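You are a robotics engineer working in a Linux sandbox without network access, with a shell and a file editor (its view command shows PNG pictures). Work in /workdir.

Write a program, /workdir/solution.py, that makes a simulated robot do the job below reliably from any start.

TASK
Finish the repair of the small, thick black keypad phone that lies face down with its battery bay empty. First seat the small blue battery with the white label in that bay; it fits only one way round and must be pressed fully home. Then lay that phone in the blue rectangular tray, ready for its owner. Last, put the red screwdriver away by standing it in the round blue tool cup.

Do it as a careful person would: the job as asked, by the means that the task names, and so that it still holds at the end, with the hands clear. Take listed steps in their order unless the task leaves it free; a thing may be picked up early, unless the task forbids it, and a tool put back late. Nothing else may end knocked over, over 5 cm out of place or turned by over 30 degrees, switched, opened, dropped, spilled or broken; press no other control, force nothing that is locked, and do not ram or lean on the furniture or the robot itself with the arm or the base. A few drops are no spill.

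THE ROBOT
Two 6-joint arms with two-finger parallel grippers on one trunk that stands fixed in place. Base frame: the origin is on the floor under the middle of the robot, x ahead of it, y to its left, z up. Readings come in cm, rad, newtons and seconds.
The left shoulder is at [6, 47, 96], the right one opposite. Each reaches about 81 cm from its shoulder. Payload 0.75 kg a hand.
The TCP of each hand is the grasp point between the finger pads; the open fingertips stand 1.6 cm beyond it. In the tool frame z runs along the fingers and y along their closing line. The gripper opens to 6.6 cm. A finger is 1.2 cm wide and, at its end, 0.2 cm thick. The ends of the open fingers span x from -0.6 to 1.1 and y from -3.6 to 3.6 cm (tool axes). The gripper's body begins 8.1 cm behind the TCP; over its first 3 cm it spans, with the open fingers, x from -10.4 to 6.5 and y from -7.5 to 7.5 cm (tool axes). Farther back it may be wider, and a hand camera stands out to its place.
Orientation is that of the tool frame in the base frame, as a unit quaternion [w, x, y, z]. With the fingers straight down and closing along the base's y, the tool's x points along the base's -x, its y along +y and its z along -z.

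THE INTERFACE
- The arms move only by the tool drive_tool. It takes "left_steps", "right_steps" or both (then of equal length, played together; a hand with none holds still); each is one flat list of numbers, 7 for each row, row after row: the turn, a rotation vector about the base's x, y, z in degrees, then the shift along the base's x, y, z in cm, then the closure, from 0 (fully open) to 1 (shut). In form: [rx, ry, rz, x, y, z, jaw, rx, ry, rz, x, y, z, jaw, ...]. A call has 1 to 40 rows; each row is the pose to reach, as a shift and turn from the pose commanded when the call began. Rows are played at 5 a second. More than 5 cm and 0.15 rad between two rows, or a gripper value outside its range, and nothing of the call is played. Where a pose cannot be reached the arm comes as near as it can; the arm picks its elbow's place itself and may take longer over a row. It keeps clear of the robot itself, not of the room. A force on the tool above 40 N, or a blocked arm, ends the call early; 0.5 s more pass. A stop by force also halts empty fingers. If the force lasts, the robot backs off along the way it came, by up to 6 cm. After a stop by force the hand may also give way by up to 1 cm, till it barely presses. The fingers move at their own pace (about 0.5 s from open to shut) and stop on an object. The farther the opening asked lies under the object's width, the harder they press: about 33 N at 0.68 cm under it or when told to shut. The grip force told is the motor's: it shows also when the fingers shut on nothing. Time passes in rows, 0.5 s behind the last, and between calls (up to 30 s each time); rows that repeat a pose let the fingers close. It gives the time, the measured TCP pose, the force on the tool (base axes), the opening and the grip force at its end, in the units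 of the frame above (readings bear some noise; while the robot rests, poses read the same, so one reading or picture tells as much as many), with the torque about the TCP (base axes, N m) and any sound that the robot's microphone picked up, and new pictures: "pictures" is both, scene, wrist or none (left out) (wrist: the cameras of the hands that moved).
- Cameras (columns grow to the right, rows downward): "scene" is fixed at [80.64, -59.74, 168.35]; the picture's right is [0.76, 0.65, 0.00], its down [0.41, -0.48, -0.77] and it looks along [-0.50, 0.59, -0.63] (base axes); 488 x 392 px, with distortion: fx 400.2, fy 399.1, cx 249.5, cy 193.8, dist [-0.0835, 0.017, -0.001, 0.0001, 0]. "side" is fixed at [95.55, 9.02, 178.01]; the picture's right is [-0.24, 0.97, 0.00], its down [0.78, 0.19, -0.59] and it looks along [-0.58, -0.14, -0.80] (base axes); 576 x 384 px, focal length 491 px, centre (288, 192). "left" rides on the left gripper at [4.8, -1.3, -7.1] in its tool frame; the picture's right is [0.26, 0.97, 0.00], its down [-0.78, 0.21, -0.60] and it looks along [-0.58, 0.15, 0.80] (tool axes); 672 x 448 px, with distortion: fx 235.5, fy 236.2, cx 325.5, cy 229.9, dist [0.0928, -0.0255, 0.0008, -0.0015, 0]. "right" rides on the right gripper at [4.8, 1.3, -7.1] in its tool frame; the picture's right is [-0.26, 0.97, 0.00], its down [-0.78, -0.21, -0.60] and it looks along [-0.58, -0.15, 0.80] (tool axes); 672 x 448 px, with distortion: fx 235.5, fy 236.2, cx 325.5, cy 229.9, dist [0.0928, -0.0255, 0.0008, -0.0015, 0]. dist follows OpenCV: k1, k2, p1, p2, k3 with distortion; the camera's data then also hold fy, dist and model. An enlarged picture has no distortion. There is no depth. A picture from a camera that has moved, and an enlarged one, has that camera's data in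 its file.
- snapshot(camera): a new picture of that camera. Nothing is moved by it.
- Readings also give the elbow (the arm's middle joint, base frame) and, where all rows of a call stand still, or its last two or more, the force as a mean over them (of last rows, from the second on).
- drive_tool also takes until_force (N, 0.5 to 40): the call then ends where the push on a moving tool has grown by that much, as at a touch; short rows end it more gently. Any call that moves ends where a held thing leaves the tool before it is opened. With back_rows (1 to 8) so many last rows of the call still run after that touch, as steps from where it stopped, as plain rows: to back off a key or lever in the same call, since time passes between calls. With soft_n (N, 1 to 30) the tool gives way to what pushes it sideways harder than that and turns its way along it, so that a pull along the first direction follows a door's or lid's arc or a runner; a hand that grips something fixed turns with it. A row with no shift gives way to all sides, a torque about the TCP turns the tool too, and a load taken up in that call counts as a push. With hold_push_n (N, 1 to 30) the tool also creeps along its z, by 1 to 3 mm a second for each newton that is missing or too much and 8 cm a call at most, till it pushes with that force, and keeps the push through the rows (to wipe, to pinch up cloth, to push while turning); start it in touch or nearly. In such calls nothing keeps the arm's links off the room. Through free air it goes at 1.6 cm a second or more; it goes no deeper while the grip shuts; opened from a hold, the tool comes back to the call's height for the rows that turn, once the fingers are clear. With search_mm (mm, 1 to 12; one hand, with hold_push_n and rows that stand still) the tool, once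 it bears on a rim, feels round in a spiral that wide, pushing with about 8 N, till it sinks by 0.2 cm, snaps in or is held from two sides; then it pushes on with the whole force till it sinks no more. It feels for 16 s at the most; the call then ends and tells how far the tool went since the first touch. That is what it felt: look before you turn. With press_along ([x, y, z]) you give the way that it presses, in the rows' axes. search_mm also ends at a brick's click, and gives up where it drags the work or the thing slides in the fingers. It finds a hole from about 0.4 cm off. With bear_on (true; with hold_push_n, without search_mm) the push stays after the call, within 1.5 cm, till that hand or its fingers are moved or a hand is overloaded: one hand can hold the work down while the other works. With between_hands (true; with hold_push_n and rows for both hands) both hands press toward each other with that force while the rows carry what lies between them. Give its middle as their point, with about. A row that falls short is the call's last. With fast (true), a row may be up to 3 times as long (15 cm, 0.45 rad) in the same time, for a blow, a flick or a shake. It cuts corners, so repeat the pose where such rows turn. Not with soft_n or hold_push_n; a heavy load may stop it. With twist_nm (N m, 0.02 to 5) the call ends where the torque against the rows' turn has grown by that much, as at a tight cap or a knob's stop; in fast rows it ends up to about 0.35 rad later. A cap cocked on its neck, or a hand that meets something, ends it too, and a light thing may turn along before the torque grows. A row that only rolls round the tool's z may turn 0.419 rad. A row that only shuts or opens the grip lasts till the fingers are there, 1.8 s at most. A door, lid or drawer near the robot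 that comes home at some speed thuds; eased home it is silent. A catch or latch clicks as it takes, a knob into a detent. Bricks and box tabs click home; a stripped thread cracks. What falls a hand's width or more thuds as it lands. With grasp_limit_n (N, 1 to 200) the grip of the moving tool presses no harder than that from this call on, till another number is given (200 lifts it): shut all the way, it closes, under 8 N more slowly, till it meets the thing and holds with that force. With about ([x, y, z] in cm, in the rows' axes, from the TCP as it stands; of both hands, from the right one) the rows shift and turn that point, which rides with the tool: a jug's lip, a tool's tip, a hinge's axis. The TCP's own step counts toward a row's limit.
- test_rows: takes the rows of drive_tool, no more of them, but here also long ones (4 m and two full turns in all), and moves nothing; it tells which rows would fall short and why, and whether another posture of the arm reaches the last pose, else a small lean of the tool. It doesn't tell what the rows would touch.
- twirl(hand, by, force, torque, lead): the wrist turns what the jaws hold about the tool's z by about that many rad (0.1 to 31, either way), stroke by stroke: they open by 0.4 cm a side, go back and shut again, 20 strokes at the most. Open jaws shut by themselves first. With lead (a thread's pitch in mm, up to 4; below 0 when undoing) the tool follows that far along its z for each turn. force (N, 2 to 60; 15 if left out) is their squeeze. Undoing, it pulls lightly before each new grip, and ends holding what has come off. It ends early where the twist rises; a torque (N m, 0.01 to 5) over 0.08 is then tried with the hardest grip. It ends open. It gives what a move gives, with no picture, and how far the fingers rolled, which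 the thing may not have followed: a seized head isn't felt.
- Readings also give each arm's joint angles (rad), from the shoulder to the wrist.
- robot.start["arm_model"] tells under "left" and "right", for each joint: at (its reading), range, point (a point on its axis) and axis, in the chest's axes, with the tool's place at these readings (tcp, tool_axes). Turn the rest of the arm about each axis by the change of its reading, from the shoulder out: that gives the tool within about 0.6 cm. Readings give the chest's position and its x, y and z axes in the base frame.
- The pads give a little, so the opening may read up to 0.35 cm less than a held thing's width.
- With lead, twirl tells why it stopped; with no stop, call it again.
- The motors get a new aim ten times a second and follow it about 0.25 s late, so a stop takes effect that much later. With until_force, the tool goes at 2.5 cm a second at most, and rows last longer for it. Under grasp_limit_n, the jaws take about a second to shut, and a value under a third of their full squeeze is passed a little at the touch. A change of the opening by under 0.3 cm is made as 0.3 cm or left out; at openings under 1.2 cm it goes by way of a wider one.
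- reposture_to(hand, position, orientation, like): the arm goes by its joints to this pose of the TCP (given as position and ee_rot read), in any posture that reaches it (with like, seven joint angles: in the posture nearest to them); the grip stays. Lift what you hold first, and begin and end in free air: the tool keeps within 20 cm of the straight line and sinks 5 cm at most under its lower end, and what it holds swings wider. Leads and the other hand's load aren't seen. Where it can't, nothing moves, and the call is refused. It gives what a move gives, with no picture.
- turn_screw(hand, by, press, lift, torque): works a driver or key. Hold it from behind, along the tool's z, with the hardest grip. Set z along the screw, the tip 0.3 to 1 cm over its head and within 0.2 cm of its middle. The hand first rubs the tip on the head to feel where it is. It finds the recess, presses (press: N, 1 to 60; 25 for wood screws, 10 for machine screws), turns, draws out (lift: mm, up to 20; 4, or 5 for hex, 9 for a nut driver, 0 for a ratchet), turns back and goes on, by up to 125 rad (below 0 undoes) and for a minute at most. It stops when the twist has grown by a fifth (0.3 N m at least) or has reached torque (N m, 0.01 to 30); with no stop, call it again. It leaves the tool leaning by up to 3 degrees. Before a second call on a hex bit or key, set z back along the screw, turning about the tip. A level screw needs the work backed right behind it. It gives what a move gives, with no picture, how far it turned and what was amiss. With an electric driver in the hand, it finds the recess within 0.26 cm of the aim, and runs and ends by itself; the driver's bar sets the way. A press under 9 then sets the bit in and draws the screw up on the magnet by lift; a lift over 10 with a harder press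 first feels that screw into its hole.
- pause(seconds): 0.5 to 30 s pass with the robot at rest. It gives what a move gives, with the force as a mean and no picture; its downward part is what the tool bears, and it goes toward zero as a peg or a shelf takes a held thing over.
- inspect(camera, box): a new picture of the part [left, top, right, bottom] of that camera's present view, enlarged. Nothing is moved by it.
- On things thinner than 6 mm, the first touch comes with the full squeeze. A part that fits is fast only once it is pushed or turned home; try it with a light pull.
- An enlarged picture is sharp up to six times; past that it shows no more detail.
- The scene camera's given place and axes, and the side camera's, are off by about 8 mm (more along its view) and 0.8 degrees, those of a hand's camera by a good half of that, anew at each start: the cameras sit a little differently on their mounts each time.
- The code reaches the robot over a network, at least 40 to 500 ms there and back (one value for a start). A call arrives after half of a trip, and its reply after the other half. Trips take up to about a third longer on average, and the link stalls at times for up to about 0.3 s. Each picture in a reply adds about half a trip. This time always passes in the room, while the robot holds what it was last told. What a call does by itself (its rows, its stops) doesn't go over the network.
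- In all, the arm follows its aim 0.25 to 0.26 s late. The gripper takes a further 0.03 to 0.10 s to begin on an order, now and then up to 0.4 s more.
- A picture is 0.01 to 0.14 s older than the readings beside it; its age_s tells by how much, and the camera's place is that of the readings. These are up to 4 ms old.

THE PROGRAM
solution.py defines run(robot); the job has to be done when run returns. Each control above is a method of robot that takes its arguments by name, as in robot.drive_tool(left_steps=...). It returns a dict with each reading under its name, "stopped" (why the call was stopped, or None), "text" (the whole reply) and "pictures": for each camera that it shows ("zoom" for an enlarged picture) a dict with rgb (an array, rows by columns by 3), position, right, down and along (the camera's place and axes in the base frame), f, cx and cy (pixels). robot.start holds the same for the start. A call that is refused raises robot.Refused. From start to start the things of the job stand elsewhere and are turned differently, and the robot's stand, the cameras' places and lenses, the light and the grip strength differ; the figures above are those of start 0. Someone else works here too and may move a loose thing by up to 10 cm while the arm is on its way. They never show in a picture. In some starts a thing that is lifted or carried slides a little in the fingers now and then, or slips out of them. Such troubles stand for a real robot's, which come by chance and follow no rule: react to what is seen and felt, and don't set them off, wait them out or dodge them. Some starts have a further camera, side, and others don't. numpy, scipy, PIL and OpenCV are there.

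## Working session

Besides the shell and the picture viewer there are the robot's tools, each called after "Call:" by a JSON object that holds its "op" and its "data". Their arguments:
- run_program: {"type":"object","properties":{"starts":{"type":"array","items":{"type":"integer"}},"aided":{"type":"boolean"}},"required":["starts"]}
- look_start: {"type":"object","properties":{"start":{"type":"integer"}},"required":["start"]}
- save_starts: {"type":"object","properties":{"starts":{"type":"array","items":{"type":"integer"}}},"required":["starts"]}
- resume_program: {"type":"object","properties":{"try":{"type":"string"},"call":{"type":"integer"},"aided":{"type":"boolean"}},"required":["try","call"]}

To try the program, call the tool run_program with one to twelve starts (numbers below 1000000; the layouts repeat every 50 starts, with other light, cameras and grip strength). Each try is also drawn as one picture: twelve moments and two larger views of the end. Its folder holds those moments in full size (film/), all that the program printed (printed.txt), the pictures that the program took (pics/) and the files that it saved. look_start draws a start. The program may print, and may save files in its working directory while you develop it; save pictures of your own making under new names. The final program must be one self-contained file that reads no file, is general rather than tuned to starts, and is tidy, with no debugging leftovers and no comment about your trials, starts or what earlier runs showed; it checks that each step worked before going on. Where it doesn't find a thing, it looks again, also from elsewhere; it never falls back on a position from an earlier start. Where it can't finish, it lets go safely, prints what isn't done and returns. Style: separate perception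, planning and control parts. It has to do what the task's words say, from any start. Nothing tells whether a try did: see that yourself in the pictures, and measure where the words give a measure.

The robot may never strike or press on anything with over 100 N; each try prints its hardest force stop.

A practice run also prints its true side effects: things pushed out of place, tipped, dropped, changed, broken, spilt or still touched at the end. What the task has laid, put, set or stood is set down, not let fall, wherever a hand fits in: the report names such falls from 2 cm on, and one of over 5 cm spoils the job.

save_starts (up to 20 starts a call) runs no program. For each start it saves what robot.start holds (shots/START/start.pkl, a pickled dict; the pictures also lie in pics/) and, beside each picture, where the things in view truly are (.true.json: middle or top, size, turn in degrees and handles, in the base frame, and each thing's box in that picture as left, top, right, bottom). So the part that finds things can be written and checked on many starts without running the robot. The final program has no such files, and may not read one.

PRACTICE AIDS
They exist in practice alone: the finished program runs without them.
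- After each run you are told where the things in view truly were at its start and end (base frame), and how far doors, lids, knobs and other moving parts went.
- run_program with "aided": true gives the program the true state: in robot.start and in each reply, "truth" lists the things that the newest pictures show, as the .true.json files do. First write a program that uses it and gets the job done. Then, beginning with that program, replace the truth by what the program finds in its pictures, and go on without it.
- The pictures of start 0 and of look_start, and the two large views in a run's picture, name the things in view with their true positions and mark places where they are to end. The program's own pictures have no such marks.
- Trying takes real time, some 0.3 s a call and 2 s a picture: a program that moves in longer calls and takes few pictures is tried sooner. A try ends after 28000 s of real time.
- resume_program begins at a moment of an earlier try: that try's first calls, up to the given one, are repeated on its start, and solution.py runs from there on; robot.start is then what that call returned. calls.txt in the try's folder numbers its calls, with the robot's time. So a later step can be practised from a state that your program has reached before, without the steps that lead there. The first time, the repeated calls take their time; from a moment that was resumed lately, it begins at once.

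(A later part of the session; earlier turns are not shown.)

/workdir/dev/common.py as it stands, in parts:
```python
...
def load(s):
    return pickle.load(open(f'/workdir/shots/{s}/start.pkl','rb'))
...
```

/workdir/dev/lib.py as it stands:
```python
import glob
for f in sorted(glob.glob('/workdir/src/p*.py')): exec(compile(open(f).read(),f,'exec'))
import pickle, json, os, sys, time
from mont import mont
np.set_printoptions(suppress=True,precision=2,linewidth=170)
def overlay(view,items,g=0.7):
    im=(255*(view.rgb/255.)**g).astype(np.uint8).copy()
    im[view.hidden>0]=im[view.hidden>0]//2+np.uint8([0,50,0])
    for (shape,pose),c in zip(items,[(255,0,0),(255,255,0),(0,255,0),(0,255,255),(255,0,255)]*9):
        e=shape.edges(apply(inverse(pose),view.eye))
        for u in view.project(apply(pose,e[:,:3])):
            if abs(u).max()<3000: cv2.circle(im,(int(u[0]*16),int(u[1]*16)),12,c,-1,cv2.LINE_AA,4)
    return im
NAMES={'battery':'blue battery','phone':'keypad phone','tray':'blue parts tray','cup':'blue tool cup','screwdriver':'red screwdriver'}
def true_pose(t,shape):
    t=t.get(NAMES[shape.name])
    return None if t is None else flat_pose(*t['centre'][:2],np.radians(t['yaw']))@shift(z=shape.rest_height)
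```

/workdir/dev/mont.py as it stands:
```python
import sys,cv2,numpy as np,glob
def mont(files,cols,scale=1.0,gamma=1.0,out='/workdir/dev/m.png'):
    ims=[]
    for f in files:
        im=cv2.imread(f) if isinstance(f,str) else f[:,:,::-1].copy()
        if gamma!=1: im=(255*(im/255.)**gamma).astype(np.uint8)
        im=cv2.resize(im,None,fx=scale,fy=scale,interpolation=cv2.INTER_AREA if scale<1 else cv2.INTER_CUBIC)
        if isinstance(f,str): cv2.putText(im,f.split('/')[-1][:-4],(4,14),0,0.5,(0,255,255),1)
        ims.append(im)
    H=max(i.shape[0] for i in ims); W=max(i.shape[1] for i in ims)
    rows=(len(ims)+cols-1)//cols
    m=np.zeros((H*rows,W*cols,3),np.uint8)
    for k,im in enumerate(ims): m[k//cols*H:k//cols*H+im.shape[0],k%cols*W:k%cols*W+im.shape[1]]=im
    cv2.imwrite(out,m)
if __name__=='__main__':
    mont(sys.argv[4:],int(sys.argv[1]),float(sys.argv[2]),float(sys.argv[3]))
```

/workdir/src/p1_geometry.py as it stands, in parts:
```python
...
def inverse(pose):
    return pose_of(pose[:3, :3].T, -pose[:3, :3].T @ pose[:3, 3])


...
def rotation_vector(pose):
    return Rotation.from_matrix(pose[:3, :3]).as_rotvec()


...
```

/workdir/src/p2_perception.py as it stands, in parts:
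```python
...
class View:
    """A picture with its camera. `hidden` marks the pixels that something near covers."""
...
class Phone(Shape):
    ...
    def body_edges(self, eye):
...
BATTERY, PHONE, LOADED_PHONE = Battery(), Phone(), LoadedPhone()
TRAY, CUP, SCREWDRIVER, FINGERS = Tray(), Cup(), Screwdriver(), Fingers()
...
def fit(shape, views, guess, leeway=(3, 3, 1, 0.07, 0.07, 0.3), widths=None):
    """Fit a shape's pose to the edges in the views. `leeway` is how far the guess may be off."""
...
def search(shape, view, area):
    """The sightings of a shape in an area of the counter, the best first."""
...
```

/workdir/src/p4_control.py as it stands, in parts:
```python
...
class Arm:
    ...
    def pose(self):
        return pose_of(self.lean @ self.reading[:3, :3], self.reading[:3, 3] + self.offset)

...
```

Call:
{"op": "run_program", "data": {"starts": [16], "aided": true}}

```text
start 16: the program ran to its end; ended at 90 s after 48 calls; force stops 0; side effects: none; picture: runs/013_start16/film.png
truly, at the start (base frame, cm): keypad phone middle [31.8, -6.1, 90.7], turned -39.0 degrees; blue parts tray middle [38.2, 16.6, 91.7], turned -165.0 degrees; red screwdriver middle [39.7, 5.1, 90.5], turned -96.0 degrees; blue tool cup middle [53.6, 10.0, 94.3], turned 93.0 degrees; swivel cap middle [33.9, 5.7, 90.6], turned to -0.0 degrees (shut 0.0, open 360.0); blue battery middle [44.0, -18.0, 90.3], turned -90.0 degrees; phone battery middle [59.2, -7.1, 90.7], turned -36.0 degrees; opened phone middle [59.9, -6.1, 90.8], turned -36.0 degrees; red work mat top [61.3, -17.3, 90.3], turned -90.0 degrees; silver middle frame middle [54.6, 31.2, 90.3], turned -2.0 degrees
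truly, at the end (base frame, cm): keypad phone middle [31.0, -7.5, 90.7], turned -39.0 degrees; blue parts tray middle [38.2, 16.6, 91.7], turned -165.0 degrees; red screwdriver middle [39.7, 5.1, 90.5], turned -96.0 degrees; blue tool cup middle [53.6, 10.0, 94.3], turned 93.0 degrees; blue battery middle [30.0, -8.7, 91.1], turned -39.0 degrees; swivel cap middle [33.9, 5.7, 90.6], turned to -0.0 degrees (shut 0.0, open 360.0); phone battery middle [59.2, -7.1, 90.7], turned -36.0 degrees; opened phone middle [59.9, -6.1, 90.8], turned -36.0 degrees; red work mat top [61.3, -17.3, 90.3], turned -90.0 degrees; white foam sheet middle [58.5, -9.5, 76.6], turned -90.0 degrees; plum 6.5 inch screen guard middle [60.0, -26.4, 90.0], turned -77.0 degrees; silver middle frame middle [54.6, 31.2, 90.3], turned -2.0 degrees; swivel cap middle [69.4, 4.4, 90.6], turned to 0.0 degrees (shut 0.0, open 360.0); old screen middle [61.1, -36.5, 90.1], turned -91.0 degrees; yellow pry pick middle [72.1, -15.1, 90.1], turned -93.0 degrees; tweezers leg middle [66.7, 14.1, 90.4], turned to 3.0 degrees (shut 0.0, open 3.0)
truly, parts that move: swivel cap turns from 0 (shut) to 360 (open) degrees: -0 at the start, -0 to -0 on the way, -0 at the end; power button slides from 0 (shut) to 1 (open) mm: -0 at the start, -0 to -0 on the way, -0 at the end; swivel cap turns from 0 (shut) to 360 (open) degrees: -0 at the start, -0 to -0 on the way, -0 at the end; swivel cap turns from 0 (shut) to 360 (open) degrees: 0 at the start, 0 to 0 on the way, 0 at the end; tweezers leg turns from 0 (shut) to 3 (open) degrees: 3 at the start, 3 to 3 on the way, 3 at the end
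.01  0.08  0.13] lean [ 2.7   0.92 -6.52] -0.16
battery low sup 1.00 seen 0.92 delta [ 0.01  0.01 -0.04  0.14 -0.05 -0.02] lean [ 2.7   0.92 -6.52] -0.16
rel [ 0.01 -0.04  0.41  0.01 -0.08  0.01]

right_elbow: [15.7, -31.19, 120.31]
right joints allow a turn about the tool's z of: [2.967, -2.967]
chest position: [-0.0, 0.0, 95.99]
chest axes: [[1.0, 0.0, 0.0], [0.0, 1.0, 0.0], [0.0, 0.0, 1.0]]
battery rel sup 1.00 seen 1.00 delta [ 0.01 -0.    0.05  0.21  0.11  0.04] lean [ 2.7   0.92 -6.52] -0.16
  settle err [ 0.04 -0.06  0.15  0.07  0.18 -0.26]
phone  sup 0.93 seen 1.00 delta [ 0.02 -0.04 -0.02  0.05 -0.14 -0.08] lean [ 2.7   0.92 -6.52] -0.16
battery rel sup 1.00 seen 1.00 delta [ 0.03  0.03  0.04  0.18  0.1  -0.11] lean [ 2.7   0.92 -6.52] -0.16
rel [ 0.01  0.07  0.06  0.12  0.24 -0.04]
  settle err [ 0.09  0.09  0.01 -0.04  0.13 -0.  ]
8 dz -0.5099999999999909 None [4.2, 8.2, 16.2] | ight_opening: 0.91 right_grasp_force: 0.1 right_joint angles: [1.016, 0.449, 0.0, 1.374, -0.04, 1.323, 0.021] right_elbow: [15.69, -31.41, 120.39] right joints allow a turn about the tool's z of: [2.967, -2.967] chest position: [-0.02, 0.0, 95.99] chest axes: [[1.0, 0.0, 0.0002], [0.0, 1.0, 0.0], [-0.0002, 0.0, 1.0]] heard: snap
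18 dz -0.020000000000010232 None [2.3, 5.2, 23.7] | 6] right_opening: 0.91 right_grasp_force: 0.0 right_joint angles: [1.016, 0.436, 0.0, 1.395, -0.04, 1.29, 0.021] right_elbow: [15.51, -31.61, 120.69] right joints allow a turn about the tool's z of: [2.967, -2.967] chest position: [-0.03, -0.01, 95.99] chest axes: [[1.0, 0.0, 0.0003], [0.0, 1.0, 0.0001], [-0.0003, -0.0001, 1.0]]
30 dz 0.020000000000010232 None [3.1, 6.5, 37.0] | 9] right_opening: 0.91 right_grasp_force: 0.0 right_joint angles: [1.016, 0.428, 0.0, 1.408, -0.04, 1.257, 0.021] right_elbow: [15.4, -31.79, 120.81] right joints allow a turn about the tool's z of: [2.967, -2.967] chest position: [-0.04, -0.01, 95.99] chest axes: [[1.0, 0.0, 0.0005], [0.0, 1.0, 0.0001], [-0.0005, -0.0001, 1.0]]
  settle err [-0.06 -0.02  0.05  0.17  0.23 -0.26]
search [(0.45, 0.59), (0.22, 0.54), (0.12, 0.52)]
phone  sup 0.45 seen 1.00 delta [  0.29  -0.85   0.05   3.2   -0.32 179.72] lean [ 2.7   0.92 -6.52] -0.16
battery rel sup 0.62 seen 1.00 delta [ 0.34 -0.59  0.54  2.    0.47 -0.02] lean [ 2.7   0.92 -6.52] -0.16
rel [  -0.01    2.84    0.49   -2.45   -2.82 -179.7 ]
{'name': 'blue battery', 'centre': [30.0, -8.7, 91.1], 'size': [3.9, 6.4, 0.5], 'yaw': -39.0, 'tilt': 0, 'foot_top_z': [90.9, 91.4]}
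```

```bash
cd /workdir; head -24 runs/013_start16/printed.txt; ls runs/013_start16/v*.png; python dev/mont.py 4 0.62 1 $(ls runs/013_start16/v*.png | tail -12)
```

```text
cal 0.975609756097561 [-0.33  0.06  0.12  0.15  0.   -0.2 ]
  go err [ 0.15 -0.21  0.55 -0.    0.69 -0.11]
search [(1.0, 0.86)]
battery  sup 1.00 seen 1.00 delta [ 0.64  0.21 -0.12  0.12 -2.59  6.16] lean [ 2.59  0.12 -6.16] 0.13
  settle err [ 0.18 -0.15 -0.13 -0.07  0.23  0.08]
battery  sup 1.00 seen 1.00 delta [-0.03  0.01  0.07 -0.01 -0.12  0.28] lean [ 2.7   0.11 -6.16] 0.06
  settle err [ 0.05 -0.05 -0.04  0.05 -0.01 -0.1 ]
battery  sup 1.00 seen 1.00 delta [-0.02 -0.03  0.01 -0.05 -0.01  0.06] lean [ 2.71  0.06 -6.16] 0.05
open 3.78
battery grip sup 1.00 seen 0.88 delta [ 0.14  0.08  0.02  0.13 -0.32 -0.02] lean [ 2.71  0.06 -6.16] 0.05
  settle err [-0.19  0.04 -0.07 -0.   -0.01 -0.23]
battery lift sup 1.00 seen 0.88 delta [ 0.15  0.08 -0.03  0.14 -0.22  0.06] lean [ 2.71  0.06 -6.16] 0.05
in hand [-0.08 -0.04  0.11  0.03  0.17 -0.02]
vp [12.24  1.29 -3.  ] 0.09
  go err [-0.22 -0.   -0.85 -0.92 -0.52  0.25]
search [(0.92, 0.66), (0.27, 0.63), (0.2, 0.64), (0.1, 0.63)]
phone  sup 0.92 seen 1.00 delta [ 0.71 -0.07  0.53  0.77 -0.62  0.34] lean [ 2.46  1.01 -6.52] -0.28
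vp [ 0.83  1.03 -1.3 ] 0.09
  settle err [ 0.05  0.17  0.04 -0.2   0.18 -0.15]
phone  sup 0.92 seen 0.67 delta [-0.1   0.11 -0.13 -0.25 -0.07 -0.13] lean [ 2.7   0.92 -6.52] -0.16
battery held sup 1.00 seen 0.94 delta [ 0.11  0.01  0.07 -0.08 -0.1   0.01] lean [ 2.7   0.92 -6.52] -0.16
  settle err [-0.01 -0.02  0.07  0.18  0.09  0.23]
phone  sup 0.91 seen 0.59 delta [-0.   -0.02  0.   -0.    0.02  0.01] lean [ 2.7   0.92 -6.52] -0.16
  settle err [-0.01 -0.02  0.07  0.18  0.09  0.23]
runs/013_start16/v01_bat.png
runs/013_start16/v02_bat.png
runs/013_start16/v03_bat.png
runs/013_start16/v04_batgrip.png
runs/013_start16/v05_batlift.png
runs/013_start16/v06_pho.png
runs/013_start16/v07_pho.png
runs/013_start16/v08_batheld.png
runs/013_start16/v09_pho.png
runs/013_start16/v10_pho.png
runs/013_start16/v11_batlow.png
runs/013_start16/v12_batrel.png
runs/013_start16/v13_pho.png
runs/013_start16/v14_batrel.png
runs/013_start16/v15_pho.png
runs/013_start16/v16_batrel.png
```

View /workdir/dev/m.png

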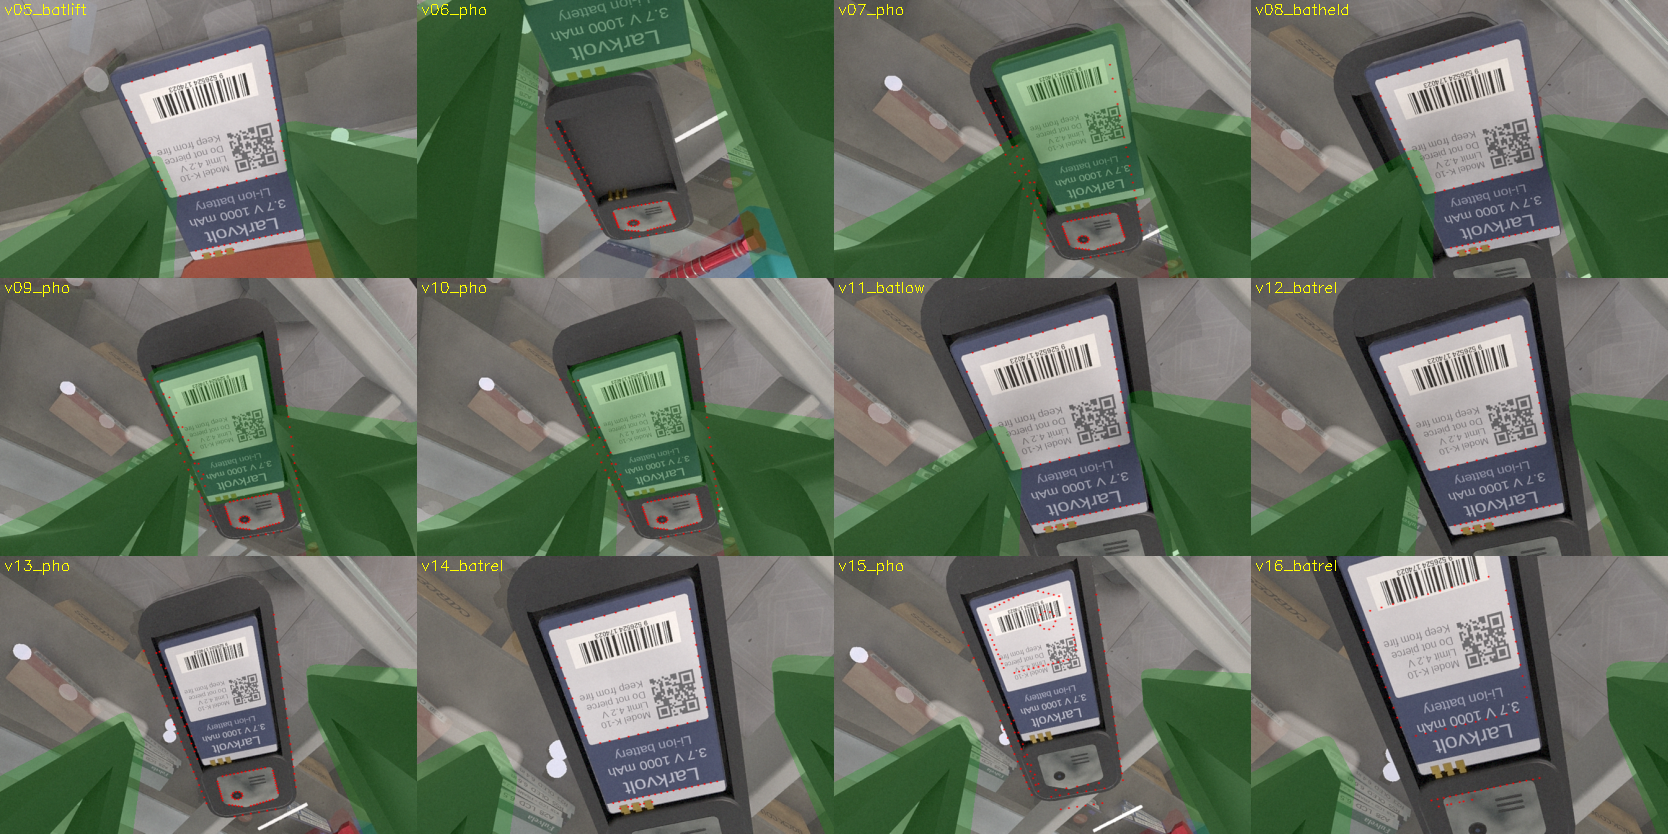

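```bash
cd /workdir/dev; cat >> lib.py <<'E'
SH={s.name:s for s in (BATTERY,PHONE,LOADED_PHONE,TRAY,CUP,SCREWDRIVER)}
def loadv(f):
    rgb,d,items=pickle.load(open(f,'rb')); v=View.__new__(View); v.__dict__.update(d); v.rgb=np.float32(rgb); v._images={}
    return v,[(SH[n],p) for n,p in items]
def P6(p): return np.r_[p[:3,3],np.degrees(rotation_vector(p))]
E
cat > /tmp/a.py <<'E'
import sys; sys.path.insert(0,'/workdir/dev')
from lib import *
R='/workdir/runs/013_start16/'
ims=[]
for f in ('v13_pho','v15_pho'):
    v,it=loadv(R+f+'.pkl')
    s=search(LOADED_PHONE,v,(28,36,-10,-2))[0]
    class Body(Phone):
        def edges(s,eye): return np.vstack(s.body_edges(eye))
    B=Body()
    p=fit(B,[v],s.pose,widths=(.1,.06,.04)); b=fit(BATTERY,[v],s.pose@PHONE.seat,widths=(.3,.2,.1,.06,.04))
    print(f,s.support,p.support,b.support,P6(p.pose),P6(inverse(p.pose@PHONE.seat)@b.pose),P6(b.pose))
    ims.append(overlay(v,[(B,p.pose),(BATTERY,b.pose)],.6))
mont(ims,2,1.3)
E
python /tmp/a.py; tail -n 14 ../runs/013_start16/calls.txt; ls ../runs/013_start16
```

```text
v13_pho 0.7439024390243902 0.9489795918367347 1.0 [ 32.24  -6.56  89.99  -0.02  -0.13 -39.2 ] [ 0.01  0.07  0.07  0.03  0.24 -0.06] [ 31.31  -7.71  90.81   0.09   0.09 -39.26]
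v15_pho 0.9634146341463414 0.9387755102040817 1.0 [ 31.46  -8.    89.98  -0.07  -0.24 -39.34] [ 0.01  0.07 -0.04  0.02  0.37 -0.09] [ 30.53  -9.15  90.69   0.08   0.11 -39.42]
35 65.5 s inspect
36 65.9 s inspect
37 67.4 s drive_tool
38 69.7 s drive_tool
39 73.4 s drive_tool
40 77.1 s drive_tool
41 80.8 s drive_tool
42 83.6 s drive_tool
43 85.9 s drive_tool
44 87.7 s drive_tool
45 89.0 s drive_tool
46 89.2 s inspect
47 89.7 s inspect
48 90.1 s snapshot
calls.txt
film
film.png
pics
printed.txt
solution.py
v01_bat.pkl
v01_bat.png
v02_bat.pkl
v02_bat.png
v03_bat.pkl
v03_bat.png
v04_batgrip.pkl
v04_batgrip.png
v05_batlift.pkl
v05_batlift.png
v06_pho.pkl
v06_pho.png
v07_pho.pkl
v07_pho.png
v08_batheld.pkl
v08_batheld.png
v09_pho.pkl
v09_pho.png
v10_pho.pkl
v10_pho.png
v11_batlow.pkl
v11_batlow.png
v12_batrel.pkl
v12_batrel.png
v13_pho.pkl
v13_pho.png
v14_batrel.pkl
v14_batrel.png
v15_pho.pkl
v15_pho.png
v16_batrel.pkl
v16_batrel.png
```

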